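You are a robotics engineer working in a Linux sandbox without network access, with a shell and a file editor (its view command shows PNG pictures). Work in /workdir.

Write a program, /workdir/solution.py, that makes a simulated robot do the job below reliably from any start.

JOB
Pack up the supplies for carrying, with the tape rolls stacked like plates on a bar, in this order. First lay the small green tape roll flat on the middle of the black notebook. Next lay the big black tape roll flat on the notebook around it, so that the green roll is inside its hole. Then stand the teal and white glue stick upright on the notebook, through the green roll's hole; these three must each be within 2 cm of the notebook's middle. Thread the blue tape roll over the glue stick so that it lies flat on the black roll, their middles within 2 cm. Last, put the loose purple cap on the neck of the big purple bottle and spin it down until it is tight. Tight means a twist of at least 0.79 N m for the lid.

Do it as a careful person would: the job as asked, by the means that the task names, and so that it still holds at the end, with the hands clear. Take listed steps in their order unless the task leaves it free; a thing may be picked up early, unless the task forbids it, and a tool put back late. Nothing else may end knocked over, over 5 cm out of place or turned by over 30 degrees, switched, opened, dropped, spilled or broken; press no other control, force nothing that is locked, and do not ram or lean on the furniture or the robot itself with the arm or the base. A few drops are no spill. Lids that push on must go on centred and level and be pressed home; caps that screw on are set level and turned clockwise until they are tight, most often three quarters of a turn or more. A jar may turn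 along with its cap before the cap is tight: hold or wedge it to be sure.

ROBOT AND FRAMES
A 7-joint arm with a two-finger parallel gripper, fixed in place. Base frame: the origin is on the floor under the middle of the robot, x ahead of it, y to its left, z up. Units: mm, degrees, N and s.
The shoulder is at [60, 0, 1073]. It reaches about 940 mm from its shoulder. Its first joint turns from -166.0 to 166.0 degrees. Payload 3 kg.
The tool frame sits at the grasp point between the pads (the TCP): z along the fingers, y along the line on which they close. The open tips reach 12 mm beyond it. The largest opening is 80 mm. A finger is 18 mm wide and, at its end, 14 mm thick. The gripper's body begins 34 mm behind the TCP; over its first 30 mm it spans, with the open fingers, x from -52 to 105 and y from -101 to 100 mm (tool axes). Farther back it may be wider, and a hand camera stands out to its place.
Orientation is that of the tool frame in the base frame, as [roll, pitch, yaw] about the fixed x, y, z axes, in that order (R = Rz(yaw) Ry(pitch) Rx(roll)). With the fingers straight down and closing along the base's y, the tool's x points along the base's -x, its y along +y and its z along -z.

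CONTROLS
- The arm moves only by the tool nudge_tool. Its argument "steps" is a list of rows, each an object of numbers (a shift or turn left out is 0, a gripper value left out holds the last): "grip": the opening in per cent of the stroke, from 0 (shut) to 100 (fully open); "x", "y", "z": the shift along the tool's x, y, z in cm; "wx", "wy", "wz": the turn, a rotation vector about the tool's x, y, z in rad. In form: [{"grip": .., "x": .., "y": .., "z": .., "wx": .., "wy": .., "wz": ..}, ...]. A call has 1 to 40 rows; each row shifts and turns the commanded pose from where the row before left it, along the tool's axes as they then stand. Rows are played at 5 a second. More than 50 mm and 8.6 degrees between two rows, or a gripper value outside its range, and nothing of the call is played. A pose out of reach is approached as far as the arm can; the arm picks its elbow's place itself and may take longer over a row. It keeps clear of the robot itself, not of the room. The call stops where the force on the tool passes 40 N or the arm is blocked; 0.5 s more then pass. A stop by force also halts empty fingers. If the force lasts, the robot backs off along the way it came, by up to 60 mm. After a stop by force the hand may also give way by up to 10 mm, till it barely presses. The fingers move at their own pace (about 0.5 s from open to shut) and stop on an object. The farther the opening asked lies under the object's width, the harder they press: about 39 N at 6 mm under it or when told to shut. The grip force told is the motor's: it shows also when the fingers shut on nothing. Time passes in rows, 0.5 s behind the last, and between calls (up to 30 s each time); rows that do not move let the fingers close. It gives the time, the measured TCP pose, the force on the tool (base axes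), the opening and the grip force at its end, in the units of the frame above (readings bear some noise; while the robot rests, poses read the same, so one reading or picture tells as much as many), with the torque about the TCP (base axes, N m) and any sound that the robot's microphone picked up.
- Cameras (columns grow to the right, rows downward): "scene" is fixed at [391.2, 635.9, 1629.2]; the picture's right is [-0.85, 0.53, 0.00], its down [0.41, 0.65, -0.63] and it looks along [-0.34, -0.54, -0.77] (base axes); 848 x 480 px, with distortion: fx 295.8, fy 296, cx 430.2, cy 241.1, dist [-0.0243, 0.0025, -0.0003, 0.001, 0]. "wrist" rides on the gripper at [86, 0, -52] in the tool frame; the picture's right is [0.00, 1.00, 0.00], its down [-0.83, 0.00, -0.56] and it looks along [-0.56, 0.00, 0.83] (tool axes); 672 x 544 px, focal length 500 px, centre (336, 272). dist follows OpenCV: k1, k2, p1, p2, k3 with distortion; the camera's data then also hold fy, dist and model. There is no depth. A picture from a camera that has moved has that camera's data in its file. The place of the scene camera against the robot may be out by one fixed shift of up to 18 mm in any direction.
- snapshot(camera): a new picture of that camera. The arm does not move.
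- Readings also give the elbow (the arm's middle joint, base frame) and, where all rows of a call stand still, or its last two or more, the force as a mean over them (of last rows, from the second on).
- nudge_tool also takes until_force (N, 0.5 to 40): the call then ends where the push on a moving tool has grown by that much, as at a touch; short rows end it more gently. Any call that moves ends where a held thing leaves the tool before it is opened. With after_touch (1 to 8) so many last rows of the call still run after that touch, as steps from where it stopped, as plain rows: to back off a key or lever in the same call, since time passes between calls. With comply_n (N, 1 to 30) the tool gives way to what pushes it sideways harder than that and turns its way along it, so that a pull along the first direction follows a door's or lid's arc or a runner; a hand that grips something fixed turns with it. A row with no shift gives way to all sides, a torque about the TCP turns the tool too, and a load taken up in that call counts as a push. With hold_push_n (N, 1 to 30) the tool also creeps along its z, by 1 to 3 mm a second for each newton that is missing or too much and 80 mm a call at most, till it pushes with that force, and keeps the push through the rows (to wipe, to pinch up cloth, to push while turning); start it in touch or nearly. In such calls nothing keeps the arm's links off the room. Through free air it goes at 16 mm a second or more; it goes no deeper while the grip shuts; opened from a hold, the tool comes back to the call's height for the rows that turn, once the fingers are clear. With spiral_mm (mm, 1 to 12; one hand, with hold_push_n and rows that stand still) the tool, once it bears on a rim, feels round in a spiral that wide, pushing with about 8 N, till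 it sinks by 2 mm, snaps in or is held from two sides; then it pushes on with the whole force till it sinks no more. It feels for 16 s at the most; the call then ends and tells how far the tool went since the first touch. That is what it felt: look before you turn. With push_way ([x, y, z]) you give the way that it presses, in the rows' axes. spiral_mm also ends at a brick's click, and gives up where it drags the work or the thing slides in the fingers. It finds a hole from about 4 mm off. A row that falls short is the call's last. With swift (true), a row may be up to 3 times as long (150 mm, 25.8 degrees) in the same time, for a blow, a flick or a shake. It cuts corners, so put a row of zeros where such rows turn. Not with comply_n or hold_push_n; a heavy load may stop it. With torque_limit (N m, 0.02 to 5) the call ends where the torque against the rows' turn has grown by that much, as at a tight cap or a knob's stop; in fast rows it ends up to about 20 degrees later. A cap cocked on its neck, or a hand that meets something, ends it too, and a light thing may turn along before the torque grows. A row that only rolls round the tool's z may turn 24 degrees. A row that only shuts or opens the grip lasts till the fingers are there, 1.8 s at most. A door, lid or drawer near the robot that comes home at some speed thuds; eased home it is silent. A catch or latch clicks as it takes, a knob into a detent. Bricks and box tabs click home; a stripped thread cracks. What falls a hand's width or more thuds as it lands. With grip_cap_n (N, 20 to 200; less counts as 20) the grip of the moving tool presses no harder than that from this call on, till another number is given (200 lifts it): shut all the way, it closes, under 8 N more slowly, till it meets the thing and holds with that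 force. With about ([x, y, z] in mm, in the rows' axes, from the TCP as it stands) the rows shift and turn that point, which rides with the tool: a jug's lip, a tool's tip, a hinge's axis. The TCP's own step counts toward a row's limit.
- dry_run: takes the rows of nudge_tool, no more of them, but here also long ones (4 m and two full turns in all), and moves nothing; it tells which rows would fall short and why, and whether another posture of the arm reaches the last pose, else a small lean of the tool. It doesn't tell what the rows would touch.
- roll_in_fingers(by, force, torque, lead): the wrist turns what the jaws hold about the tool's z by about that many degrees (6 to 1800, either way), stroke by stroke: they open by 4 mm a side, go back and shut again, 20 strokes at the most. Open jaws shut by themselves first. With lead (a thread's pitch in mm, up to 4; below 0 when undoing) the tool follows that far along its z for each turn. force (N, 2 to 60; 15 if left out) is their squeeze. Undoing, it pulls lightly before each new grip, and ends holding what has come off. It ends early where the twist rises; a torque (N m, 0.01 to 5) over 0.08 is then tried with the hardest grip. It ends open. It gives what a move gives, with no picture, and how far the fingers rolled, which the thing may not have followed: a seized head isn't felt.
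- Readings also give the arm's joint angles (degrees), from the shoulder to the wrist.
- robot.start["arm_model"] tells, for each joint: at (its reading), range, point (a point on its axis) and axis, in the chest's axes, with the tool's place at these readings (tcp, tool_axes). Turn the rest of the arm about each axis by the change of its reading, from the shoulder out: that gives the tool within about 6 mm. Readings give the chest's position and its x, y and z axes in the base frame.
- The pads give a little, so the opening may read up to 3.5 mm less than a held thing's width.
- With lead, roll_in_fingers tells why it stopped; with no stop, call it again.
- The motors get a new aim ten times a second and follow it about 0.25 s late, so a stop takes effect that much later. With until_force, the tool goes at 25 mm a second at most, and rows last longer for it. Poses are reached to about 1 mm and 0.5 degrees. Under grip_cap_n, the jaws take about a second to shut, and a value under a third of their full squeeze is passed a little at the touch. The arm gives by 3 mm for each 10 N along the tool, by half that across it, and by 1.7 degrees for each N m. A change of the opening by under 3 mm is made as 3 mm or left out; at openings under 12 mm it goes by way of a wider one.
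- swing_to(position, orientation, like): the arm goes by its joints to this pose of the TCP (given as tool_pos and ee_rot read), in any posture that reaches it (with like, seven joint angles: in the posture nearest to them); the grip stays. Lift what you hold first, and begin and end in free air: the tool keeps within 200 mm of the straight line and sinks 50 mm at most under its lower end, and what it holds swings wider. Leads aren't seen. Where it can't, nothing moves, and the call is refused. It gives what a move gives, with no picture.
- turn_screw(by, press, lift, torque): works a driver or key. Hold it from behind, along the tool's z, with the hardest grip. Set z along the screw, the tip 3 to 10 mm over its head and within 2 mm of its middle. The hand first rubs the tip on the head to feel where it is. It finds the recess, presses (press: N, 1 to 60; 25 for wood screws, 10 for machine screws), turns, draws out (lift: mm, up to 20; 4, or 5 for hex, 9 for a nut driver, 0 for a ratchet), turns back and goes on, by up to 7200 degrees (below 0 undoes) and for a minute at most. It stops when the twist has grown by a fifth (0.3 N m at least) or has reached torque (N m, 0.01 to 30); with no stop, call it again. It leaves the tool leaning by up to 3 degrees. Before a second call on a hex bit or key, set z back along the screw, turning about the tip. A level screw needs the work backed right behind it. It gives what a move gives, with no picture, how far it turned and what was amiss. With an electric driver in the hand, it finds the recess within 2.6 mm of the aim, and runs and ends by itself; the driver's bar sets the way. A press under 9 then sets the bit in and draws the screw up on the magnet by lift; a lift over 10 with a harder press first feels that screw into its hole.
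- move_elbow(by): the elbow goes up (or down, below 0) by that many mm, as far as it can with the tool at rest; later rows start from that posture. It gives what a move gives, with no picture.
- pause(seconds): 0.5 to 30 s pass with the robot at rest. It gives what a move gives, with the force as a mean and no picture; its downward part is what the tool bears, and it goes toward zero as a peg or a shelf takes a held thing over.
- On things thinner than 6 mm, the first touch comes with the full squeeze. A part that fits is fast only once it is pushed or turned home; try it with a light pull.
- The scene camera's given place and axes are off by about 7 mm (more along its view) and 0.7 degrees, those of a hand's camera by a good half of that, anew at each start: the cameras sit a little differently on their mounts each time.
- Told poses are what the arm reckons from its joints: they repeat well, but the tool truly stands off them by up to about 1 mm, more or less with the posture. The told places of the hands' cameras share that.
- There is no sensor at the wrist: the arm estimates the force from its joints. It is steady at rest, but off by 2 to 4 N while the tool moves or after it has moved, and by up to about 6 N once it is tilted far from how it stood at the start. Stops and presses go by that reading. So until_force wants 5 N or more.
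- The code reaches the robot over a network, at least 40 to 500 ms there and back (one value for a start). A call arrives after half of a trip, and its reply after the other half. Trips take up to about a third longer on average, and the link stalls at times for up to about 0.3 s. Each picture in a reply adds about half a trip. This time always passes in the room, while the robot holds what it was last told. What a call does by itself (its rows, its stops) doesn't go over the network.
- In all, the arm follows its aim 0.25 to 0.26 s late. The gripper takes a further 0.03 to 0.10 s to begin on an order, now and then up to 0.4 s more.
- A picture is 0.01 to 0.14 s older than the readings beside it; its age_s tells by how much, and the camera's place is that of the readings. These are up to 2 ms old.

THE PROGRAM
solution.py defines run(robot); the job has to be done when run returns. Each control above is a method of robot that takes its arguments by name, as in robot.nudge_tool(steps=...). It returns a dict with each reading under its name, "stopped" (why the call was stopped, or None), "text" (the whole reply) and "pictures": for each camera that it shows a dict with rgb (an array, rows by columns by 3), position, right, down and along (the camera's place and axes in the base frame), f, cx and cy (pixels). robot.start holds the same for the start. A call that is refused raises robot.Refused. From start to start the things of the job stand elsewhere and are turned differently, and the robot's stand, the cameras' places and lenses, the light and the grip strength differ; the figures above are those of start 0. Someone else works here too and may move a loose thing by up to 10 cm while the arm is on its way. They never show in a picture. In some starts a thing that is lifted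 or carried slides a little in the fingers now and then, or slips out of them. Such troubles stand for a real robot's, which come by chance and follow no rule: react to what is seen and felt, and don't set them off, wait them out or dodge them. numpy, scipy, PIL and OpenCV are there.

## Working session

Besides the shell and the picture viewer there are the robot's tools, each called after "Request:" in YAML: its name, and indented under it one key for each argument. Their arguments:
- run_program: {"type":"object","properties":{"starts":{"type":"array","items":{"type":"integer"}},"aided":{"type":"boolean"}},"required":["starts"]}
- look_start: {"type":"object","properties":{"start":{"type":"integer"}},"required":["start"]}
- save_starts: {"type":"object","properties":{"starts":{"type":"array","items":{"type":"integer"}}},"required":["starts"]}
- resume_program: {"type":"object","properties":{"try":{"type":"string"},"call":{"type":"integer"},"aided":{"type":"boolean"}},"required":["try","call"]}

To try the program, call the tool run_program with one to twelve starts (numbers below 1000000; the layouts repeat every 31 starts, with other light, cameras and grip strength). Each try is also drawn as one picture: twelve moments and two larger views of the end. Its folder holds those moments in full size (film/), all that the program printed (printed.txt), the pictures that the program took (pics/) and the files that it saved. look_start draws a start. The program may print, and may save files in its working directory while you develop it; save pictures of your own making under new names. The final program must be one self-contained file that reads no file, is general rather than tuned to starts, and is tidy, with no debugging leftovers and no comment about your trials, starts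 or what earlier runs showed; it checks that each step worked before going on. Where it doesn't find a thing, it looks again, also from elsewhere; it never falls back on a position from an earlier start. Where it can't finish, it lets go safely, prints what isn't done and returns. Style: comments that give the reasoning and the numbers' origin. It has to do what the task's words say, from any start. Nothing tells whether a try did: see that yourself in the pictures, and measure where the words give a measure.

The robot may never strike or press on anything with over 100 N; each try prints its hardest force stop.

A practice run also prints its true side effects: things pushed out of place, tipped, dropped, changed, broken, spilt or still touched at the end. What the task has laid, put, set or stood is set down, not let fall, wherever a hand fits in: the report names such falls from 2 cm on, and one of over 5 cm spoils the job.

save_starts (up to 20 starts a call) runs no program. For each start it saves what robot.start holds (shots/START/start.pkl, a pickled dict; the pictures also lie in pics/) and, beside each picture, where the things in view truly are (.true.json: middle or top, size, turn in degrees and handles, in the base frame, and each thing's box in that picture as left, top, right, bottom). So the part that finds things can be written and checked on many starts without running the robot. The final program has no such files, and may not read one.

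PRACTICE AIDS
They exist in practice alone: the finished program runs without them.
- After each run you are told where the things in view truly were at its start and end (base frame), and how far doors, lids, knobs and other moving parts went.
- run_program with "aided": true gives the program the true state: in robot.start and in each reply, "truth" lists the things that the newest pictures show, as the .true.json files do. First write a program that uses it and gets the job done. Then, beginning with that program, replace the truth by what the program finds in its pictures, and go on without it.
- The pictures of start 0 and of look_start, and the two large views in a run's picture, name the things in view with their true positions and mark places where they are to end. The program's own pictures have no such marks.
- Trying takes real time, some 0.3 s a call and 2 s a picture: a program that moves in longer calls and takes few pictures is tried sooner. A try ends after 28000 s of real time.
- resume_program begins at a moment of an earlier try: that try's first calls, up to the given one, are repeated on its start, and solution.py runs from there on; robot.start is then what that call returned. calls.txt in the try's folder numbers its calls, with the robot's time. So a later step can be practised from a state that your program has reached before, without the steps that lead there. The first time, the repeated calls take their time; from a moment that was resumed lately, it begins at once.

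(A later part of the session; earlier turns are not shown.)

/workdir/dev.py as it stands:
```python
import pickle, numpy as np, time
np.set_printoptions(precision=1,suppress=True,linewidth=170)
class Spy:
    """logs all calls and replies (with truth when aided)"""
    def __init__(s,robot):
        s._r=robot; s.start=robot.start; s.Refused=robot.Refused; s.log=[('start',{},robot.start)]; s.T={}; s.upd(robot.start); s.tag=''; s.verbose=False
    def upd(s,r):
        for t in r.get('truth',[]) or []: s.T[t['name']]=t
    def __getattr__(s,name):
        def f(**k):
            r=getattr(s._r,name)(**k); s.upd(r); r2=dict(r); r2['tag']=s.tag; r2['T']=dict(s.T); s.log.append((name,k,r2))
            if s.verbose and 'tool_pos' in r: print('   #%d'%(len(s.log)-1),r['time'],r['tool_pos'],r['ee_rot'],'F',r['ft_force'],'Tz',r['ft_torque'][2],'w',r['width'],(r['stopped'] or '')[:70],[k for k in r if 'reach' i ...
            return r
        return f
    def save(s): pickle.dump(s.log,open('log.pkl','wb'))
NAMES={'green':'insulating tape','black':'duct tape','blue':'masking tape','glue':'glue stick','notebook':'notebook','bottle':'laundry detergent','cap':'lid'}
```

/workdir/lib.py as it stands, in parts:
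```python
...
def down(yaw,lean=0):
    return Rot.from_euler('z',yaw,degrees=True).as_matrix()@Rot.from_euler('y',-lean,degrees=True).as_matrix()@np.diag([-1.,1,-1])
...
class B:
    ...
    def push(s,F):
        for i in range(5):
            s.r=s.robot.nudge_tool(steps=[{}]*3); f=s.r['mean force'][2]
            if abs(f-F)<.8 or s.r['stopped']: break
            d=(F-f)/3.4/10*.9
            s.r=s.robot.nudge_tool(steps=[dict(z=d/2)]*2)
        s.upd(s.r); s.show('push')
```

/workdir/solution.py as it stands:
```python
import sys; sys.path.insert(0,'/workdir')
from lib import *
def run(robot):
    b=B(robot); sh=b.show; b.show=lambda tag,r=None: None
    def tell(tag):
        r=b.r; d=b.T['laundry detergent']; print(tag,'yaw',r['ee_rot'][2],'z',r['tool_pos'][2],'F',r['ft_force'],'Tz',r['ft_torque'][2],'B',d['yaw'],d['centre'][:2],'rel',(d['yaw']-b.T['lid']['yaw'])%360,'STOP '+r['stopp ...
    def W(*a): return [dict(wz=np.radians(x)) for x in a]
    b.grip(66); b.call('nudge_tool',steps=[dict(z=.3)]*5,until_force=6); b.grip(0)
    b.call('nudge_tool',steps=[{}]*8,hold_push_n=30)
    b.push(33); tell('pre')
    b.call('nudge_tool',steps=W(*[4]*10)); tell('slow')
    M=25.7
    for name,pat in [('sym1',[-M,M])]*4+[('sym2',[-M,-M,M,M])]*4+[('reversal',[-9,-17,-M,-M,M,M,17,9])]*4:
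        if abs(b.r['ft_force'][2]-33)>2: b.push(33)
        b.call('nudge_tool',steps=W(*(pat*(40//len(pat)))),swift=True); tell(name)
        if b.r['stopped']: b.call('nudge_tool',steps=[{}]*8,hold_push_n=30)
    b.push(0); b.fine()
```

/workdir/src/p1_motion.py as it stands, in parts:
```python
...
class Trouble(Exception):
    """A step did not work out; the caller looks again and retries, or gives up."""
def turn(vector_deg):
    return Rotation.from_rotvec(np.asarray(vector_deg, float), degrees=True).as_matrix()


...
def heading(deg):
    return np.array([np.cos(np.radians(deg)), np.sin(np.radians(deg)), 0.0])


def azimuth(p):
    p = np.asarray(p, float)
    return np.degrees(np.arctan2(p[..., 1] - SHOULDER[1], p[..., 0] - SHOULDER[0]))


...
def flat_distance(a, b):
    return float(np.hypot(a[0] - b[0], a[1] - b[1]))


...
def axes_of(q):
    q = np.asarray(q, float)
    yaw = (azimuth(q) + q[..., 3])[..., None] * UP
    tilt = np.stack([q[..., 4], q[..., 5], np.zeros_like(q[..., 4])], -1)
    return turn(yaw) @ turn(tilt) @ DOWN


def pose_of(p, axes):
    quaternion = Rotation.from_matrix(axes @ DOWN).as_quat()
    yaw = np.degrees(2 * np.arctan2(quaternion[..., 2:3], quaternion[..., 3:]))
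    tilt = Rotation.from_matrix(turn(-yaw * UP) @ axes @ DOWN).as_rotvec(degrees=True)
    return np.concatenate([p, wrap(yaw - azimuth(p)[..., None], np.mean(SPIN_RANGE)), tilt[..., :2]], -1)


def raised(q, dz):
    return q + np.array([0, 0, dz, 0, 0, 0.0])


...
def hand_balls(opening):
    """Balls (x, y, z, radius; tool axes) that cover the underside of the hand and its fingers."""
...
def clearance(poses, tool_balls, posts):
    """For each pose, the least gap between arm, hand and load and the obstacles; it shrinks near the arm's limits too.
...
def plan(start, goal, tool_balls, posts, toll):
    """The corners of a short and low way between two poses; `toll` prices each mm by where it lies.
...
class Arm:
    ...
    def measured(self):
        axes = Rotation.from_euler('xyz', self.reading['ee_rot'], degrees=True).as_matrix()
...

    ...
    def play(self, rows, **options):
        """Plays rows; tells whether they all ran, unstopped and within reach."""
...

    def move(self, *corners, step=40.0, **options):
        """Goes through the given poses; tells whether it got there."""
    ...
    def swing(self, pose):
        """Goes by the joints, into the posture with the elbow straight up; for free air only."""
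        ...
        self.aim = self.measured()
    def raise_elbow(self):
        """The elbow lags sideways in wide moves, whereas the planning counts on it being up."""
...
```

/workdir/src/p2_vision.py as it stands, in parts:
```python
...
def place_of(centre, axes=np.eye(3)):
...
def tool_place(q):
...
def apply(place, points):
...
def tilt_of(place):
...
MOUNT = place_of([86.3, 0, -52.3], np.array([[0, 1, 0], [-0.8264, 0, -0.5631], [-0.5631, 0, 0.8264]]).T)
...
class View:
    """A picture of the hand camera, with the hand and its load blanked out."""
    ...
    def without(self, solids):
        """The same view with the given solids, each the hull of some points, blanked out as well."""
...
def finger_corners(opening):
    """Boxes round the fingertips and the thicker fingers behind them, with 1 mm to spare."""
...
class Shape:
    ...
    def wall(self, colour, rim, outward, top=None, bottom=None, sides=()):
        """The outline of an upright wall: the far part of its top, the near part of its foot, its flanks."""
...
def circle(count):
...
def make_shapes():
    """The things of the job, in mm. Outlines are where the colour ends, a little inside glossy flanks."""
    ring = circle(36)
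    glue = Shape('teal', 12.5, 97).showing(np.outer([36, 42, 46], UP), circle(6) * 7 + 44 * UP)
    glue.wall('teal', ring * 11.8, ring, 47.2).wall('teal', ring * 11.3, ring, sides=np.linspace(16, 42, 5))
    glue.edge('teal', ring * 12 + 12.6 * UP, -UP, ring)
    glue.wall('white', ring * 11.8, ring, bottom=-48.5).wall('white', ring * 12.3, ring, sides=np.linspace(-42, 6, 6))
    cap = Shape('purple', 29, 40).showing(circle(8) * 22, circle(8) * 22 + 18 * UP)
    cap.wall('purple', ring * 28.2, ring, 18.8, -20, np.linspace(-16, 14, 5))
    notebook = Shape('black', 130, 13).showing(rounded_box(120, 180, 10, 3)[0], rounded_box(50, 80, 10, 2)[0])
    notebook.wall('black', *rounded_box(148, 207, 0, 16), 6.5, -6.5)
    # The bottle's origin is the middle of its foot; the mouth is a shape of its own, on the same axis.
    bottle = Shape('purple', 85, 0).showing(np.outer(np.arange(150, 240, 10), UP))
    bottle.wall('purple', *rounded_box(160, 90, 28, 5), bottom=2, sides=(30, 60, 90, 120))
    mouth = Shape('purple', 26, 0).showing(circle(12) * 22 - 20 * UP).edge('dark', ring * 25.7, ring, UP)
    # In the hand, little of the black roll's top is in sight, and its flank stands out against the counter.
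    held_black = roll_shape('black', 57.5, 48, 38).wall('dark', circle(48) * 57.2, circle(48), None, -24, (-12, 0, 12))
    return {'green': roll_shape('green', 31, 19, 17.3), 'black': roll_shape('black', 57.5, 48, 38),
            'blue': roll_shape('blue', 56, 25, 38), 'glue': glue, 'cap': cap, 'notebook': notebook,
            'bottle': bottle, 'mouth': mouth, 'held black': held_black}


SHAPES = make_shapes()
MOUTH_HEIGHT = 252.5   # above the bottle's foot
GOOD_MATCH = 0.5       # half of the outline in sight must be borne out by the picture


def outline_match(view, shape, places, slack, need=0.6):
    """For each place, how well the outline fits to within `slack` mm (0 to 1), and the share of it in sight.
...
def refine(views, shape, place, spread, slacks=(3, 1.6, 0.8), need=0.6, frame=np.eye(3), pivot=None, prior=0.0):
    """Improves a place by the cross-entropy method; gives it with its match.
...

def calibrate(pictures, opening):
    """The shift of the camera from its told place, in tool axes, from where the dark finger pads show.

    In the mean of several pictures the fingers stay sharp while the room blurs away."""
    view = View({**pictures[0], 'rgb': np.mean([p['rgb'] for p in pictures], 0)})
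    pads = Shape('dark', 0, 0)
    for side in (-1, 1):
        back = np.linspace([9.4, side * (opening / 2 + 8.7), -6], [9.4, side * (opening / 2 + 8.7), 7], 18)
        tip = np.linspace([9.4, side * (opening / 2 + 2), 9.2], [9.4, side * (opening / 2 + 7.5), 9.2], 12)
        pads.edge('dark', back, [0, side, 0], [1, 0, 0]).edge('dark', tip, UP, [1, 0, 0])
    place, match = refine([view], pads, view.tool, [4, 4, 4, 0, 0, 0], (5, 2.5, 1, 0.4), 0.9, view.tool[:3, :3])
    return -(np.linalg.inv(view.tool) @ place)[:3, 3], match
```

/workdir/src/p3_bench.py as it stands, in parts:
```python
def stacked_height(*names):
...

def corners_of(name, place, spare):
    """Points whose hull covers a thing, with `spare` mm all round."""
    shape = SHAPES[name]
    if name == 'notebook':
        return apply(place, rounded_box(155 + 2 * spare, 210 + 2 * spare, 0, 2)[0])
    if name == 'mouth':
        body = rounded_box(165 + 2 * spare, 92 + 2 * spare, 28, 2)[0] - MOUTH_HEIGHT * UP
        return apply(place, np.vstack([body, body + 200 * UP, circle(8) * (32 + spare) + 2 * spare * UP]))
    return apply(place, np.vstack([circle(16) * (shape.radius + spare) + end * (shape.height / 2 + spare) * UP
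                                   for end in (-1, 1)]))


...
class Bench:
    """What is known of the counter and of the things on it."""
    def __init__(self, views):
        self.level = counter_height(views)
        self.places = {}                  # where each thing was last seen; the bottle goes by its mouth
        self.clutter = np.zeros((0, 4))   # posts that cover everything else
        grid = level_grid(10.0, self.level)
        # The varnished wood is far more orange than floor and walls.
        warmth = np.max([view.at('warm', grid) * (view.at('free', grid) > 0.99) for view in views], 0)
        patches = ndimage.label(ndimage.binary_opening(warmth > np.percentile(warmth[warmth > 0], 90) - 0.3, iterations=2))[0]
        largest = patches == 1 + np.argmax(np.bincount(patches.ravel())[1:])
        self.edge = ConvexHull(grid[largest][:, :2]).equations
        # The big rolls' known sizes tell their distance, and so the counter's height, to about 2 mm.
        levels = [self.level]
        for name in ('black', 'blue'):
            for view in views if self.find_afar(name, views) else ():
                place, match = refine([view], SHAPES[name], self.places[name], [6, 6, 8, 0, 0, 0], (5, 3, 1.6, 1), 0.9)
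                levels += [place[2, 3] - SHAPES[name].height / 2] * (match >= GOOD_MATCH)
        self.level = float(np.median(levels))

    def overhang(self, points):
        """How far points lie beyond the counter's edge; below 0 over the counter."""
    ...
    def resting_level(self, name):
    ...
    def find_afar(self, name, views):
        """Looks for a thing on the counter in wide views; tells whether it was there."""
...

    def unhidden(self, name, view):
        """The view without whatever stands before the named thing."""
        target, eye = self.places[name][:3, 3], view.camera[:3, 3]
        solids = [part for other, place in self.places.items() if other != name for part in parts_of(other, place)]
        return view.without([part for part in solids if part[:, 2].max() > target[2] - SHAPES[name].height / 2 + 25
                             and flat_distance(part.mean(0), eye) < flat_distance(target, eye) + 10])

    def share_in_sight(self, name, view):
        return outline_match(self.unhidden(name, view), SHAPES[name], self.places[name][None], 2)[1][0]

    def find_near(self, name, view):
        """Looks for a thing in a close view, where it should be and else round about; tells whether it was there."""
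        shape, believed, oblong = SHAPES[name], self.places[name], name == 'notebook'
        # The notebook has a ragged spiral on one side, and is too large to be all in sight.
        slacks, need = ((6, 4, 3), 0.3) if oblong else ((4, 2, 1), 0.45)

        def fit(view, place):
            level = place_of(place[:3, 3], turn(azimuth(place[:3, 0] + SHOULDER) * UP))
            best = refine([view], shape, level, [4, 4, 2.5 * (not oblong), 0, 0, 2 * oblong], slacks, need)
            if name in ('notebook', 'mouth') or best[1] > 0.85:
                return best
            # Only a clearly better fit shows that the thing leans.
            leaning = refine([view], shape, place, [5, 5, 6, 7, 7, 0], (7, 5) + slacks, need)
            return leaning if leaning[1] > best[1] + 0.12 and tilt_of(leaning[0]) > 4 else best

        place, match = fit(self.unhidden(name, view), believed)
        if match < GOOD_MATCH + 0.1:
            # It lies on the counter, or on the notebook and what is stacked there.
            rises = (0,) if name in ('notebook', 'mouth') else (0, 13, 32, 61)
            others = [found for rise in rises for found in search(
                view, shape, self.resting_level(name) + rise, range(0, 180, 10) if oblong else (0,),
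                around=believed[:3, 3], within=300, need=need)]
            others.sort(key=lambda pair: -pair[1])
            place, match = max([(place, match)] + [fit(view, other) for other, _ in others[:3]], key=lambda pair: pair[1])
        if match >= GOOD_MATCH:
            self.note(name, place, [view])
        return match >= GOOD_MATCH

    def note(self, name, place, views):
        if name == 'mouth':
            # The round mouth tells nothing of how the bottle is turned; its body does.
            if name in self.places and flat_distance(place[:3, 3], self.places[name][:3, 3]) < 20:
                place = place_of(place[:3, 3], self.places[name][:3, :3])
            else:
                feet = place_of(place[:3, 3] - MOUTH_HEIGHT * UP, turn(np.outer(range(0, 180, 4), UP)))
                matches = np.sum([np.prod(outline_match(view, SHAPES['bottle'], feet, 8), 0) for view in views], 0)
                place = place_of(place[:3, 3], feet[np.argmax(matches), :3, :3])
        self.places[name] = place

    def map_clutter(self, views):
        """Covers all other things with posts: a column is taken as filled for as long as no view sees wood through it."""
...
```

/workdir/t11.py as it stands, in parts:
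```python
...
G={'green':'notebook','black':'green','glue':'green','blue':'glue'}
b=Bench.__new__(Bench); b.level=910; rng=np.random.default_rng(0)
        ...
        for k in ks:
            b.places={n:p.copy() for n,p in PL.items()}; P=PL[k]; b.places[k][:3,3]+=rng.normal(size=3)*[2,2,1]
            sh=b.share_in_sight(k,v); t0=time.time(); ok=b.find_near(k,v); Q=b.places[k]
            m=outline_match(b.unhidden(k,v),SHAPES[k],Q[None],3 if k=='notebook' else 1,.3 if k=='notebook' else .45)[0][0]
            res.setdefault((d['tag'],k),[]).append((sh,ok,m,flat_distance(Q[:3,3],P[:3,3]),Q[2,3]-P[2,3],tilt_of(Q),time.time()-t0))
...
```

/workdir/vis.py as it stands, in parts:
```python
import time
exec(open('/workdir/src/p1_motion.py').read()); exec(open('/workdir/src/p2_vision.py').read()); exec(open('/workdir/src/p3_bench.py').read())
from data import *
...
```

```bash
cd /workdir; python3 - <<'E'
p='/workdir/src/p2_vision.py'; s=open(p).read()
s=s.replace("GOOD_MATCH = 0.5       # half of the outline in sight must be borne out by the picture\n",
"""# How much of an outline must be borne out. Teal is the glue stick's alone, but its white half is often in shade;
# the bottle has many purple curves that resemble its mouth.
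GOOD_MATCH = collections.defaultdict(lambda: 0.48, glue=0.38, mouth=0.6)
""")
open(p,'w').write(s)
p='/workdir/src/p3_bench.py'; s=open(p).read()
s=s.replace("GOOD_MATCH + 0.1","GOOD_MATCH[name] + 0.1").replace("match >= GOOD_MATCH","match >= GOOD_MATCH[name]")
old=s[s.index("        if match >= GOOD_MATCH[name]:\n            self.note(name, place, [view])"):s.index("    def note(self")]
new='''        if match < GOOD_MATCH[name]:
            return False
        rise = place[2, 3] - self.resting_level(name)
        support = min(SUPPORTS, key=lambda height: abs(height - rise))
        if tilt_of(place) < 1 and abs(rise - support) < 7:
            # Against the wood a roll's outline is sharp enough to improve the counter's height. Everywhere
            # else the height of what a thing rests on is better known than its distance from the camera.
            self.level += rise / 2 * (support == 0 and shape.hole > 0)
            self.places[name] = place_of([*place[:2, 3], self.resting_level(name) + support], place[:3, :3])
            place = refine([self.unhidden(name, view)], shape, self.places[name], [2, 2, 0, 0, 0, 0], slacks[1:], need)[0]
            self.places[name] = believed
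        self.note(name, place, [view])
        return True

'''
s=s.replace(old,new)
s=s.replace("""            # It lies on the counter, or on the notebook and what is stacked there.
            rises = (0,) if name in ('notebook', 'mouth') else (0, 13, 32, 61)
""","""            rises = (0,) if name in ('notebook', 'mouth') else SUPPORTS
""")
s=s.replace('''def corners_of(''','''# The heights above the counter at which a thing may rest.
SUPPORTS = (0, stacked_height('notebook'), stacked_height('notebook', 'green'), stacked_height('notebook', 'black'))


def corners_of(''',1)
# unhidden takes the place explicitly
s=s.replace('''    def unhidden(self, name, view):
        """The view without whatever stands before the named thing."""
        target, eye = self.places[name][:3, 3], view.camera[:3, 3]
''','''    def unhidden(self, view, name, target):
        """The view without whatever stands before the named thing, if its middle is at `target`."""
        eye = view.camera[:3, 3]
''')
s=s.replace("outline_match(self.unhidden(name, view), SHAPES[name], self.places[name][None], 2)[1][0]","outline_match(self.unhidden(view, name, self.places[name][:3, 3]), SHAPES[name], self.places[name][None], 2)[1][0]")
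s=s.replace('''        def fit(view, place):
            level =''','''        def fit(place):
            clear = self.unhidden(view, name, place[:3, 3])
            level =''').replace("best = refine([view], shape, level,","best = refine([clear], shape, level,").replace("leaning = refine([view], shape, place,","leaning = refine([clear], shape, place,")
s=s.replace("fit(self.unhidden(name, view), believed)","fit(believed)").replace("fit(view, other)","fit(other)")
s=s.replace('''            self.places[name] = place_of([*place[:2, 3], self.resting_level(name) + support], place[:3, :3])
            place = refine([self.unhidden(name, view)], shape, self.places[name], [2, 2, 0, 0, 0, 0], slacks[1:], need)[0]
            self.places[name] = believed
''','''            place = place_of([*place[:2, 3], self.resting_level(name) + support], place[:3, :3])
            place = refine([self.unhidden(view, name, place[:3, 3])], shape, place, [2, 2, 0, 0, 0, 0], slacks[1:], need)[0]
''')
open(p,'w').write(s)
E
sed -i 's/b.unhidden(k,v)/b.unhidden(v,k,Q[:3,3])/; s/b.places={n:p.copy()/b.level=910; b.places={n:p.copy()/' t11.py; python3 t11.py | cut -c1-140
cat > src/p4_job.py <<'E'


# How each thing is taken, in mm: the TCP's distance from its axis and depth under its top, the opening on the way
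# down, the width to be expected, and the opening to let go. The big rolls are wider than the hand opens, so they are
# taken by the wall. Depths are as great as the counter, the green roll inside the black one, and the glue stick
# under the palm allow.
Grip = collections.namedtuple('Grip', 'aside depth opening width release')
GRIPS = {'green': Grip(0, 4, 80, 61, 76), 'black': Grip(47.7, 12, 42, 19, 33), 'glue': Grip(0, 25, 60, 24, 40),
         'blue': Grip(47, 5, 40, 17, 24), 'cap': Grip(0, 18, 80, 57, 80)}
STACK = ('green', 'black', 'glue', 'blue')
GUIDES = {'green': 'notebook', 'black': 'green', 'glue': 'green', 'blue': 'glue', 'cap': 'mouth'}   # what each is centred on
HOVER = {'green': 45, 'black': 50, 'glue': 72, 'blue': 72, 'cap': 54}   # 20 mm or more over what it has to pass
WORDS = {'green': 'the green tape roll', 'black': 'the black tape roll', 'glue': 'the glue stick', 'cap': 'the cap',
         'blue': 'the blue tape roll', 'notebook': 'the notebook', 'mouth': 'the bottle'}
PALM = 34.0          # the gripper's body begins this far behind the TCP
TOUCH = 6.0          # N; the force estimate is off by up to 4 N on the move
STIFFNESS = 3.3      # N per mm along the tool


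def as_pose(place):
    return pose_of(place[..., :3, 3], place[..., :3, :3])


def poses_round(place, in_hand):
    """All poses of the hand that put a round thing, held as `in_hand`, at the place."""
    poses = as_pose(place @ place_of(np.zeros(3), turn(np.outer(range(0, 360, 12), UP))) @ np.linalg.inv(in_hand))
    return poses[(poses[:, 3] >= SPIN_RANGE[0]) & (poses[:, 3] <= SPIN_RANGE[1])]


def loaded_balls(name, in_hand):
    """Balls over the closed hand and both rims of what it holds."""
    shape = SHAPES[name]
    rims = np.vstack([circle(12) * (shape.radius - 9) + end * (shape.height / 2 - 9) * UP for end in (-1, 1)])
    return np.vstack([hand_balls(GRIPS[name].width), np.column_stack([apply(in_hand, rims), np.full(len(rims), 10)])])


class Handler:
    """Looks for, takes, carries and sets down the things on the counter."""

    def __init__(self, robot):
        self.robot, self.arm = robot, Arm(robot)
        self.mount_error = np.zeros(3)
        self.bench = None
        self.view = None      # the latest picture
        self.held = None      # the name of the thing in the hand,
        self.in_hand = None   # its place in the tool frame,
        self.home = None      # and the place that it was taken from
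        self.stale = set()    # things that may no longer be where they were last seen

    # Moving

    def go(self, *corners, **options):
        if not self.arm.move(*corners, **options):
            raise Trouble(self.arm.reading['stopped'] or 'a pose was out of reach')

    def balls(self):
        return loaded_balls(self.held, self.in_hand) if self.held else hand_balls(self.arm.width)

    def travel(self, goal):
        def toll(poses):
            """A load may slip, so it is kept low and over the counter."""
            height = np.maximum(poses[:, 2] - self.bench.level - 90, 0)
            return 1 + bool(self.held) * (height / 200 + 5 * (self.bench.overhang(poses) > -20))

        self.go(*plan(self.arm.aim, goal, self.balls(), self.bench.posts([self.held]), toll), step=30)
        self.arm.raise_elbow()

    def feel_down(self, pose, beyond):
        """Lowers the hand to a touch, at most `beyond` mm under the pose; gives how far above the pose that came."""
        if self.arm.move(raised(pose, -beyond), step=4, until_force=TOUCH):
            return None
        return self.arm.aim[2] - pose[2]

    def gaps(self, poses, balls, skip, rise):
        """The clearance of poses that are entered from `rise` mm straight above. Only fingers and load may come down to the counter."""
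        posts = self.bench.posts(skip, floor=False)
        gaps = [clearance(raised(poses, dz), balls, posts) for dz in np.linspace(0, rise, 4)]
        return np.min(gaps + [clearance(poses, hand_balls(0)[:-4], self.bench.posts(skip)[:1]) + 10], 0)

    def easiest(self, poses, gaps):
        """The index of the pose with most room, least tilt and least turning of the wrist."""
        if gaps.max() < -5:   # the posts are some 5 mm fatter than the things that they cover
            raise Trouble('there is no room for the hand')
        tilts = np.abs(poses[:, 4:]) @ [1, 0.4] + 0.2 * np.maximum(poses[:, 5], 0)   # a low camera sees little
        turning = np.abs(poses[:, 3] - self.arm.aim[3]) + np.abs(poses[:, 3] - 20)
        return int(np.argmax(2 * np.minimum(gaps, 10) + np.minimum(gaps, 25) - tilts - 0.02 * turning))

    # Looking

    def picture(self):
        return self.robot.snapshot(camera='wrist')['pictures']['wrist']

    def look(self):
        self.view = View(self.picture(), self.mount_error, finger_corners(self.arm.width))
        if self.held:
            self.check_load()
            self.view = self.view.without([corners_of(self.held, self.view.tool @ self.in_hand, 4)])
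        return self.view

    def check_load(self):
        """Makes sure that the load is still there, and follows it if it has slid down or tipped in the fingers."""
        if abs(self.arm.width - GRIPS[self.held].width) > 5:
            raise Trouble(WORDS[self.held] + ' is not properly in the hand')
        shape, tool = SHAPES.get('held ' + self.held, SHAPES[self.held]), self.view.tool
        place = tool @ self.in_hand
        match = outline_match(self.view, shape, place[None], 2.5, 0.25)[0][0]
        level_axes = turn((azimuth(self.arm.aim) + self.arm.aim[3]) * UP)
        for spread in ([0, 0, 9, 0, 0, 0], [2, 0.5, 8, 6 * bool(GRIPS[self.held].aside), 6, 0]):
            other, fit = refine([self.view], shape, place, spread, (7, 4, 2.5), 0.25, level_axes, tool[:3, 3], 0.01)
            if fit > match + 0.15:   # little of the load is in sight, so only a clearly better fit counts
                place, match = other, fit
        self.in_hand = np.linalg.inv(tool) @ place

    def sweep(self, rings):
        """Pictures from high over the counter, along arcs (radius, bearings) round the robot."""
        pictures = []
        for radius, bearings in rings:
            for bearing in sorted(bearings, reverse=bool(azimuth(self.arm.aim) > np.mean(bearings))):
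                # Some 300 mm over the shoulder, the hand is well above the bottle and sees half a metre of counter.
                self.arm.swing(np.array([*(SHOULDER + radius * heading(bearing))[:2], 1500 - 0.31 * radius, 0, 0, 2]))
                pictures.append(self.picture())
        return pictures

    def views_of(self, pictures):
        return [View(picture, self.mount_error, finger_corners(self.arm.width)) for picture in pictures]

    def survey(self):
        self.arm.grip(STROKE)
        near = self.sweep([(390, range(-55, 96, 25))])
        far = self.sweep([(550, range(-40, 81, 30))])
        self.mount_error = calibrate(near + far, self.arm.width)[0]
        views = self.views_of(near + far)
        bench = Bench(views)
        for rings in ((), [(330, range(-117, 140, 25)), (480, range(-105, 130, 25))]):
            views += self.views_of(self.sweep(rings))
            missing = [WORDS[name] for name in WORDS if not bench.find_afar(name, views)]
            if not missing:
                bench.map_clutter(views)
                self.bench = bench
                return
        raise Trouble('not found: ' + ', '.join(missing))

    def overlook(self, name, spin):
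        """Looks at the surroundings of a thing from 330 mm away, with an empty hand."""
        target = self.bench.places[name][:3, 3]
        poses = np.array([[*target, spin, 0, pitch] for pitch in range(-30, 31, 10)], float)
        poses = pose_of(target - axes_of(poses) @ apply(MOUNT, np.array([[0, 0, 330.0]]))[0], axes_of(poses))
        gaps = clearance(poses, self.balls(), self.bench.posts())
        if gaps.max() < MARGIN:
            return False
        self.travel(poses[self.easiest(poses, gaps)])
        return self.bench.find_near(name, self.look())

    def hunt(self, name):
        """Finds a thing again: from several sides round where it was, then all over the counter."""
        self.stale.add(name)
        if not any(self.overlook(name, spin) for spin in (0, 90, 170, -80)):
            self.travel(np.array([*(SHOULDER + 390 * heading(azimuth(self.arm.aim)))[:2], 1380, 0, 0, 0]))
            if not self.bench.find_afar(name, self.views_of(self.sweep([(360, range(-67, 110, 25)), (550, range(-55, 96, 30))]))):
                raise Trouble('not found: ' + WORDS[name])
        self.stale.discard(name)

    def viewpoint(self, name, pose):
        """A free pose near the given one from which the named thing is in sight past the load."""
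        shifts = np.array([(x, y, z) for x in (40, 0, -40, -80) for y in range(-120, 121, 30) for z in (0, 40, 80, 130)])
        poses = pose_of(pose[:3] + shifts @ turn((azimuth(pose) + pose[3]) * UP).T, np.tile(axes_of(pose), (len(shifts), 1, 1)))
        places = self.view.tool @ np.linalg.inv(tool_place(poses)) @ self.bench.places[name]
        shares = outline_match(self.view, SHAPES[name], places, 10)[1]
        gaps = clearance(poses, self.balls(), self.bench.posts([self.held]))
        scores = (100 * np.minimum(shares, 0.6 if name == 'notebook' else 0.9) - np.abs(shifts) @ [0.08, 0.08, 0.15]
                  + 10 * np.minimum(gaps - MARGIN, 0) - np.maximum(self.bench.overhang(poses), 0))
        return poses[np.argmax(scores)]

    # Taking and setting down

    def goal(self, name):
        """Where the thing is to end. A cap's rim comes to rest 3.5 mm under the mouth."""
        guide = self.bench.places[GUIDES[name]][:3, 3]
        foot = guide[2] - 3.5 if name == 'cap' else self.bench.level + SUPPORTS[3 if name == 'blue' else 1]
        return place_of([*guide[:2], foot + SHAPES[name].height / 2])

    def placings(self, name, in_hand, home=None):
        """The poses that put the thing at its goal, or else at `home`, with their clearances."""
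        skip = (name,) if home is not None else (name, 'mouth') if name == 'cap' else STACK[:STACK.index(name) + 1]
        # The blue roll goes down 9 mm off centre, which leaves the finger in its hole room beside the glue stick.
        aside = 9 * np.sign(np.linalg.inv(in_hand)[1, 3]) * (name == 'blue' and home is None)
        poses = poses_round(self.goal(name) if home is None else home, in_hand @ place_of([0, -aside, 0]))
        return poses, self.gaps(poses, loaded_balls(name, in_hand), skip, HOVER[name])

    def placing(self, home=None):
        poses, gaps = self.placings(self.held, self.in_hand, home)
        return poses[self.easiest(poses, gaps)]

    def choose_grasp(self, name, rise):
        """The pose from which to take a thing. The hand keeps its pitch, so that must suit the goal as well."""
        grip, poses, gaps = GRIPS[name], [], []
        for pitch in range(-28, 29, 4):
            for aside in {grip.aside, -grip.aside}:
                in_hand = np.linalg.inv(place_of([0, aside, SHAPES[name].height / 2 - grip.depth], turn([0, pitch, 0]) @ DOWN))
                poses.append(poses_round(self.bench.places[name], in_hand))
                here = self.gaps(poses[-1], hand_balls(grip.opening), (name,), rise)
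                gaps.append(np.minimum(here, self.placings(name, in_hand)[1].max()))
        poses = np.vstack(poses)
        return poses[self.easiest(poses, np.concatenate(gaps))]

    def approach(self, name):
        """Brings the open fingers just over a thing; gives the grasp, or None if the thing is not where it was."""
        grip, place = GRIPS[name], self.bench.places[name]
        low = grip.depth + TIP + 15
        # The way there ends with the tips above the small things, wherever those may stand by now.
        high = max(low + 30, self.bench.level + 125 - (place[2, 3] + SHAPES[name].height / 2 - grip.depth))
        grasp = self.choose_grasp(name, high)
        relative = np.linalg.inv(place) @ tool_place(grasp)
        self.arm.grip(grip.opening)
        self.travel(raised(grasp, high))
        for height in (high, low):
            self.go(raised(grasp, height), step=25)
            seen = self.bench.find_near(name, self.look())
            now = self.bench.places[name]
            if not seen or np.linalg.norm(now[:3, 3] - place[:3, 3]) > 20 or abs(tilt_of(now) - tilt_of(place)) > 10:
                self.go(raised(grasp, high))
                if not seen:
                    self.hunt(name)
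                return None
            grasp = as_pose(now @ relative)
        self.go(raised(grasp, low))
        return grasp

    def take(self, name):
        """Grips a thing and lifts it clear of where it stood."""
        for _ in range(4):
            grasp = self.approach(name)
            if grasp is not None:
                break
        else:
            raise Trouble(WORDS[name] + ' is never where it was just seen')
        self.stale.add(name)
        self.go(grasp, step=5, until_force=8)
        self.arm.grip(0)
        place = self.bench.places[name]
        if abs(self.arm.width - GRIPS[name].width) > 5:
            raise Trouble('the fingers missed ' + WORDS[name])
        self.held, self.in_hand = name, np.linalg.inv(tool_place(self.arm.measured())) @ place
        self.home = place_of([*place[:2, 3], place[2, 3]])
        gripped = self.in_hand
        self.go(raised(grasp, 30), step=10)
        self.look()
        if np.linalg.norm((self.in_hand - gripped)[:3, 3]) > 0.4 * (GRIPS[name].depth + TIP):
            raise Trouble(WORDS[name] + ' slid in the fingers')
        if place[2, 3] > self.bench.resting_level(name) + 7:   # out of the stack, it must clear the rest first
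            self.go(raised(grasp, HOVER[name]), step=10)

    def let_go(self):
        """Opens the fingers round the thing just set down and draws them out upward."""
        name, self.held = self.held, None
        self.bench.places[name] = tool_place(self.arm.aim) @ self.in_hand
        self.arm.grip(GRIPS[name].release)
        self.go(raised(self.arm.aim, GRIPS[name].depth + TIP + 15), step=10)

    def bring(self):
        """Carries the load until it hovers over its goal, seen afresh; gives the pose that sets it down."""
        name, guide = self.held, GUIDES[self.held]
        for extra in (0, 60, 120):
            before = self.bench.places[guide]
            self.travel(self.viewpoint(guide, raised(self.placing(), HOVER[name] + extra)))
            if self.bench.find_near(guide, self.look()) and flat_distance(before[:3, 3], self.bench.places[guide][:3, 3]) < 20:
                break
        else:
            self.stale.add(guide)
            raise Trouble(WORDS[guide] + ' is not where it was')
        before = self.bench.places[guide]
        self.travel(raised(self.placing(), HOVER[name]))
        self.look()
        # Where the load does not hide it, the guide is measured once more from here.
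        if self.bench.share_in_sight(guide, self.view) > 0.5 and not (
                self.bench.find_near(guide, self.view) and flat_distance(before[:3, 3], self.bench.places[guide][:3, 3]) < 20):
            self.stale.add(guide)
            raise Trouble(WORDS[guide] + ' is not where it was')
        pose = self.placing()
        self.go(raised(pose, HOVER[name]))
        return pose

    def put_back(self):
        """Sets the load down where it was taken from."""
        pose = self.placing(self.home)
        if flat_distance(pose, self.arm.aim) > 10:
            self.travel(raised(pose, HOVER[self.held]))
        self.go(np.array([*pose[:2], self.arm.aim[2], *pose[3:]]))
        self.feel_down(pose, 15)
        self.let_go()
E
cat > src/p5_run.py <<'E'


class Job(Handler):
    """The steps of the job, each checked before the next."""

    def __init__(self, robot):
        super().__init__(robot)
        self.capped = self.tight = False

    def in_place(self, name):
        """Flat, at its height and near the middle, a thing can only be round or inside the others as it should.

        The job allows 20 mm; the green roll gets less, since the others are centred on it."""
        place, middle = self.bench.places[name], self.bench.places['black' if name == 'blue' else 'notebook']
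        return (tilt_of(place) < 6 and abs(place[2, 3] - self.goal(name)[2, 3]) < 7
                and flat_distance(place[:3, 3], middle[:3, 3]) < (12 if name == 'green' else 18))

    def set_down(self, name):
        """Takes a thing to its goal, and lets go only once it is felt to stand at the right height."""
        self.take(name)
        for _ in range(3):
            pose = self.bring()
            if name in STACK and not all(map(self.in_place, STACK[:STACK.index(name)])):
                raise Trouble('the stack has been disturbed')
            height = self.feel_down(pose, 15)
            if self.arm.width < 5:
                break
            if height is not None and height < 8:
                return self.let_go()
            self.go(raised(pose, HOVER[name]), step=10)
        raise Trouble(WORDS[name] + ' does not go down to its place')

    def stack(self, name):
        self.set_down(name)
        self.go(raised(self.arm.aim, 45))
        if not self.bench.find_near(name, self.look()):
            self.hunt(name)
        self.stale.discard(name)
        if not self.in_place(name):
            raise Trouble(WORDS[name] + ' did not come to lie in its place')

    # The cap

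    def cap_pose(self, height, spins):
        """The least leaning pose on the bottle's axis, `height` mm over the mouth, from which the hand can turn to these spins."""
        point = self.bench.places['mouth'][:3, 3] + height * UP
        for lean in range(0, 33, 2):
            poses = np.array([[*point, spin, 0, -lean] for spin in spins], float)
            if clearance(poses, hand_balls(STROKE)[:-4], self.bench.posts(('cap', 'mouth'))).min() >= MARGIN:
                return np.array([*point, 0, 0, -lean])
        raise Trouble('the bottle is out of reach')

    def press(self, force):
        """Moves the commanded pose up or down until the hand bears on the cap with this force."""
        for _ in range(6):
            missing = force - self.arm.reading['ft_force'][2]
            if abs(missing) < 1:
                break
            self.arm.move(raised(self.arm.aim, -np.clip(0.9 * missing / STIFFNESS, -12, 5)), step=2)

    def spin_to(self, spin, **options):
        return self.arm.move(np.array([*self.arm.aim[:3], spin, *self.arm.aim[4:]]), **options)

    def grip_cap(self, above, spin):
        """Takes the cap with the palm on its top: the palm carries the push and leaves the pads' friction for the twist."""
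        self.arm.grip(STROKE)
        self.go(np.array([*above[:3], *self.arm.aim[3:]]), step=10)
        self.go(np.array([*above[:3], spin, *above[4:]]))
        height = self.feel_down(self.arm.aim, 30)
        self.arm.grip(0)
        if height is None or abs(self.arm.width - GRIPS['cap'].width) > 3:
            self.capped = False
            self.stale |= {'cap', 'mouth'}
            raise Trouble('the cap is not on the bottle')

    def screw_down(self):
        """Turns the cap clockwise, stroke by stroke, till it is tight.

        The one hand cannot hold the bottle too, so it presses the bottle onto the counter, which then holds about
        0.014 N m for each newton of push and of its own 17 N."""
        top = SHAPES['cap'].height - 3.5
        self.travel(self.cap_pose(top + TIP + 20, [0]))
        above = self.cap_pose(top - PALM + 16, (-28, 28))
        span = 28 if above[5] else 45   # a leaning hand sweeps its wrist round, and soon runs out of reach
        self.go(above, step=10)
        for _ in range(int(400 / span)):   # two full turns and more
            self.grip_cap(above, span)
            self.press(20)
            # Free running takes 0.1 N m, and the bottle holds 0.5 N m under this push.
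            if not self.spin_to(-span, torque_limit=0.35) and self.tighten(above):
                self.tight = True
                break
        self.arm.grip(STROKE)
        self.go(above, self.cap_pose(top + TIP + 20, [0]), step=10)
        if not self.tight:
            raise Trouble('the cap does not get tight')

    def tighten(self, above):
        """Tightens a cap that has reached its seat; tells whether the twist is there."""
        self.grip_cap(above, 6)
        force = 34.0   # calls stop at 40 N, and the estimate runs up to 4 N high on the move
        self.press(force)
        idle = self.arm.reading['ft_torque'][2]
        self.spin_to(-18)
        if self.arm.reading['ft_torque'][2] - idle < 0.5:
            return False
        # The bottle now slides at about 0.75 N m. Rocked to and fro, gently back and sharply clockwise,
        # its inertia adds some 0.15 N m at each sharp turn, and the cap keeps what it gains.
        axis = np.radians(axes_of(self.arm.aim).T @ UP)
        rows = [dict(zip(('wx', 'wy', 'wz'), map(float, angle * axis))) for angle in (13, 25.5, -25.5, -13)]
        rounds = 0
        for _ in range(8):
            self.press(force)
            if self.arm.play(rows * 10, swift=True):
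                rounds += 1
            else:
                force -= 1
                self.arm.aim = self.arm.measured()
                self.spin_to(-18)
            if rounds == 4:
                break
        self.press(0)
        self.spin_to(-2)   # unpressed, the bottle follows back to how it stood
        return rounds == 4

    # The whole

    def work(self):
        if self.bench is None:
            self.survey()
        for name in sorted(self.stale):
            self.hunt(name)
        for name in STACK:
            if not self.in_place(name):
                self.stack(name)
        if not self.capped:
            self.set_down('cap')
            self.stale.discard('cap')
            self.capped = True
        if not self.tight:
            self.screw_down()

    def recover(self):
        """Frees the hand after a trouble: a load is put back, and the fingers leave upward."""
        if self.held and self.arm.width > 5:
            try:
                return self.put_back()
            except Trouble:
                if self.held and self.arm.width > 5:
                    self.feel_down(self.arm.aim, 300)
                    return self.let_go()
        if self.held:   # it has dropped, so the search begins under the hand
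            below = (tool_place(self.arm.aim) @ self.in_hand)[:2, 3]
            self.bench.places[self.held], self.held = place_of([*below, self.bench.resting_level(self.held)]), None
        else:
            self.arm.grip(self.arm.width + 10)
        self.arm.move(raised(self.arm.aim, 70), step=15)

    def undone(self):
        steps = [f'{WORDS[name]} is not in its place' for name in STACK
                 if self.bench is None or name in self.stale or not self.in_place(name)]
        return steps + ['the cap is not screwed on tight'] * (not self.tight)


def run(robot):
    job = Job(robot)
    for _ in range(12):
        try:
            job.work()
            break
        except Trouble as trouble:
            print('Trouble:', trouble)
        try:
            job.recover()
        except Trouble as trouble:
            print('Trouble:', trouble)
    print('Not done: ' + '; '.join(job.undone()) if job.undone() else 'Done.')
E
cat > src/dev_tail.py <<'E'


# ---- development only: logging
import sys; sys.path.insert(0,'/workdir')
import devlog; run=devlog.instrument(globals())
E
cat > devlog.py <<'E'
import numpy as np, pickle, functools, time, traceback
from dev import Spy, NAMES
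np.set_printoptions(precision=1,suppress=True,linewidth=170)
def instrument(G):
    run0=G['run']; S={}
    def L(*a): print('%4d %6.1f'%(len(S['spy'].log)-1,S['job'].arm.reading['time']),*a,file=S['f'],flush=True)
    def truth(k):
        t=S['spy'].T.get(NAMES['bottle' if k=='mouth' else k])
        if not t: return None
        c=np.array(t['centre'],float)
        if k=='mouth': c[2]+=111.5
        return c,t['tilt']
    def wrap(cls,name,after=None,before=None):
        if not hasattr(cls,name): return
        f=getattr(cls,name)
        def g(self,*a,**k):
            if before: before(self,*a,**k)
            try: r=f(self,*a,**k)
            except G['Trouble'] as e:
                if not getattr(e,'told',0): e.told=1; L('TROUBLE in',name,str(e)[:110])
                raise
            if after: after(self,r,*a,**k)
            return r
        setattr(cls,name,g)
    B,H,J=G['Bench'],G['Handler'],G['Job']
    def found(b,r,name,view):
        p=b.places.get(name); t=truth(name)
        m=G['outline_match'](b.unhidden(view,name,p[:3,3]),G['SHAPES'][name],p[None],1.5,.4) if r and not isinstance(view,list) else [[0],[0]]
        L('  see',name,r,*([p[:3,3],'tilt %.0f m %.2f sh %.2f lvl %.1f'%(G['tilt_of'](p),m[0][0],m[1][0],b.level)] if r else []),*(['err',p[:3,3]-t[0],'ttilt',t[1]] if t and r else [t] if t else []))
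    wrap(B,'find_near',found); wrap(B,'find_afar',found)
    def load(h,r):
        p=h.view.tool@h.in_hand; t=truth(h.held); L('  load',h.held,h.in_hand[:3,3],'tilt %.0f w %.1f'%(G['tilt_of'](p),h.arm.width),*(['err',p[:3,3]-t[0],'ttilt',t[1]] if t else []))
    wrap(H,'check_load',load)
    def elbow(h): return 'elbow %.0f'%np.cross(G['heading'](G['azimuth'](h.arm.aim)),np.array(h.arm.reading['elbow'])-G['SHOULDER'])[2]
    wrap(H,'travel',lambda h,r,g:L('travel',g,elbow(h)))
    wrap(H,'sweep',lambda h,r,g:L('sweep',len(r),elbow(h),h.arm.reading['joint angles']))
    wrap(H,'survey',lambda h,r:L('survey',h.mount_error,h.bench.level))
    def ez(h,r,p,g): S['gap']=g[r]
    wrap(H,'easiest',ez)
    wrap(H,'choose_grasp',lambda h,r,n,*a:L('grasp',n,r,'gap %.0f'%S['gap']))
    wrap(H,'bring',lambda h,r:L('place',h.held,r,'gap %.0f'%S['gap']))
    wrap(H,'feel_down',lambda h,r,*a,**k:L('touch',r if r is None else round(r,1),'z %.1f'%h.arm.aim[2],h.arm.reading['ft_force']))
    for n in ('take','hunt','put_back','let_go','stand_up'): wrap(H,n,before=lambda h,*a,n=n:(L(n.upper(),*[x for x in a if isinstance(x,str)]),setattr(S['spy'],'tag',n+' '+' '.join(x for x in a if isinstance(x,str)))))
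    for n in ('recover','screw_down','tighten','work','stack','set_down'): wrap(J,n,before=lambda h,*a,n=n:L(n.upper()) if n in('recover','screw_down','tighten') else 0)
    def cap(h,r,*a,**k):
        R=h.arm.reading; T=S['spy'].T; d=T.get(NAMES['bottle']); l=T.get('lid')
        L('  ',sys._getframe(1).f_locals.get('name',''),a[-1:] if a and np.isscalar(a[-1]) else '',r if r is not None else '',h.arm.measured(),'F',R['ft_force'],'Tz',R['ft_torque'][2],'w',R['width'],(R['stopped'] or '')[:50],*(['B',d['centre'],d['yaw'],d['tilt'],'lid',l['centre'],l['tilt'],'rel',(d['yaw']-l['yaw'])%360] if d and l else []))
    import sys
    for n in ('grip_cap','press','spin_to'): wrap(J,n,cap)
    wrap(J,'__init__',lambda j,r,*a:S.update(job=j))
    def run(robot):
        S['spy']=Spy(robot); S['f']=open('trace.txt','w')
        try: run0(S['spy'])
        finally: S['spy'].save()
    return run
E
cat > build.sh <<'E'
#!/bin/bash
# build.sh [dev]
cd /workdir; cat src/p[0-9]_*.py > solution.py; [ "$1" = dev ] && cat src/dev_tail.py >> solution.py; python3 -m pyflakes solution.py 2>/dev/null; python3 -c "import runpy; runpy.run_path('solution.py')"; wc -l solution.py
E
chmod +x build.sh; ./build.sh dev
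```

```text
('over green', 'notebook') 11 share 0.48-0.69 ok 11 m [0.91 0.99] xy [2.2  6.07] z [0. 0.] tilt 0.0 0.0s
('after green', 'notebook') 11 share 0.44-0.81 ok 11 m [0.87 0.99] xy [2.74 6.03] z [0. 0.] tilt 0.0 0.0s
('after green', 'green') 11 share 1.00-1.00 ok 11 m [0.81 0.88] xy [1.31 2.15] z [0.5 0.5] tilt 0.0 0.1s
('over black', 'green') 13 share 0.00-1.00 ok 11 m [0.   0.87] xy [1.02 2.18] z [0.5 0.5] tilt 0.0 0.1s
('after black', 'notebook') 11 share 0.41-0.66 ok 11 m [0.58 0.74] xy [ 3.51 12.57] z [0. 0.] tilt 0.0 0.0s
('after black', 'green') 11 share 0.66-0.88 ok 11 m [0.76 0.83] xy [1.36 2.58] z [0.5 0.5] tilt 0.0 0.1s
('after black', 'black') 11 share 0.88-1.00 ok 11 m [0.65 0.75] xy [1.   2.08] z [0. 0.] tilt 0.0 0.1s
('over glue', 'green') 11 share 0.59-0.62 ok 11 m [0.79 0.85] xy [0.97 2.8 ] z [0.5 0.5] tilt 0.0 0.1s
('after glue', 'notebook') 11 share 0.64-0.77 ok 11 m [0.84 0.89] xy [2.74 6.1 ] z [0. 0.] tilt 0.0 0.0s
('after glue', 'green') 11 share 0.40-0.58 ok 11 m [0.7  0.78] xy [1.27 2.87] z [0.5 0.5] tilt 0.0 0.1s
('after glue', 'black') 11 share 0.86-0.92 ok 11 m [0.58 0.67] xy [1.14 2.5 ] z [0. 0.] tilt 0.0 0.1s
('after glue', 'glue') 11 share 1.00-1.00 ok 11 m [0.42 0.5 ] xy [1.28 2.56] z [0.5 0.5] tilt 0.0 0.2s
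('over blue', 'glue') 11 share 1.00-1.00 ok 11 m [0.51 0.58] xy [1.08 2.07] z [0.5 0.5] tilt 0.0 0.2s
('after blue', 'notebook') 11 share 0.47-0.62 ok 9 m [0.26 0.59] xy [ 2.96 14.28] z [0. 0.] tilt 0.0 0.1s
('after blue', 'green') 11 share 0.32-0.42 ok 10 m [0.22 0.57] xy [1.23 2.81] z [0.5 0.5] tilt 0.0 0.1s
('after blue', 'black') 11 share 0.27-0.44 ok 0 m [-0.06  0.04] 0.2s
('after blue', 'glue') 11 share 0.87-1.00 ok 11 m [0.38 0.48] xy [1.23 2.99] z [0.5 0.5] tilt 0.0 0.2s
('after blue', 'blue') 11 share 0.88-0.93 ok 11 m [0.87 0.94] xy [0.9  2.18] z [0.5 0.5] tilt 0.0 0.1s
1151 solution.py
```

Request:
run_program:
  starts: [6]
  aided: true

```text
start 6: the program crashed; ended at 1 s after 2 calls; force stops 0; side effects: none; picture: runs/025_start6/film.png
truly, at the start (base frame, mm): insulating tape middle [260.0, 397.0, 919.0], turned -143.0 degrees; notebook middle [509.0, 368.0, 916.0], turned 45.0 degrees; duct tape middle [808.0, 97.0, 934.0], turned 58.0 degrees; glue stick middle [473.0, 185.0, 958.0], turned 127.0 degrees; masking tape middle [605.0, 133.0, 922.0], turned -135.0 degrees; laundry detergent middle [363.0, 499.0, 1051.0], turned -150.0 degrees; lid middle [177.0, 573.0, 930.0], turned 45.0 degrees
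truly, at the end (base frame, mm): insulating tape middle [260.0, 397.0, 919.0], turned -143.0 degrees; notebook middle [509.0, 368.0, 916.0], turned 45.0 degrees; duct tape middle [808.0, 97.0, 934.0], turned 58.0 degrees; glue stick middle [473.0, 185.0, 958.0], turned 127.0 degrees; masking tape middle [605.0, 133.0, 922.0], turned -135.0 degrees; laundry detergent middle [363.0, 499.0, 1051.0], turned -150.0 degrees; lid middle [177.0, 573.0, 930.0], turned 45.0 degrees
Traceback (most recent call last):
  File "/workdir/devlog.py", line 53, in run
    try: run0(S['spy'])
         ~~~~^^^^^^^^^^
  File "solution.py", line 1138, in run
    job.work()
    ~~~~~~~~^^
  File "/workdir/devlog.py", line 18, in g
    try: r=f(self,*a,**k)
           ~^^^^^^^^^^^^^
  File "solution.py", line 1099, in work
    self.survey()
    ~~~~~~~~~~~^^
  File "/workdir/devlog.py", line 18, in g
    try: r=f(self,*a,**k)
           ~^^^^^^^^^^^^^
  File "solution.py", line 808, in survey
    near = self.sweep([(390, range(-55, 96, 25))])
  File "/workdir/devlog.py", line 18, in g
    try: r=f(self,*a,**k)
           ~^^^^^^^^^^^^^
  File "solution.py", line 799, in sweep
    self.arm.swing(np.array([*(SHOULDER + radius * heading(bearing))[:2], 1500 - 0.31 * radius, 0, 0, 2]))
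    ~~~~~~~~~~~~~~^^^^^^^^^^^^^^^^^^^^^^^^^^^^^^^^^^^^^^^^^^^^^^^^^^^^^^^^^^^^^^^^^^^^^^^^^^^^^^^^^^^^^^^^
  File "solution.py", line 211, in swing
    self.reading = self.robot.swing_to(position=pose[:3].tolist(), orientation=angles.tolist(), like=like)
                   ~~~~~~~~~~~~~~~~~~~^^^^^^^^^^^^^^^^^^^^^^^^^^^^^^^^^^^^^^^^^^^^^^^^^^^^^^^^^^^^^^^^^^^^
  File "/workdir/dev.py", line 11, in f
    r=getattr(s._r,name)(**k); s.upd(r); r2=dict(r); r2['tag']=s.tag; r2['T']=dict(s.T); s.log.append((name,k,r2))
Refused: it found no way there; nothing moved
```

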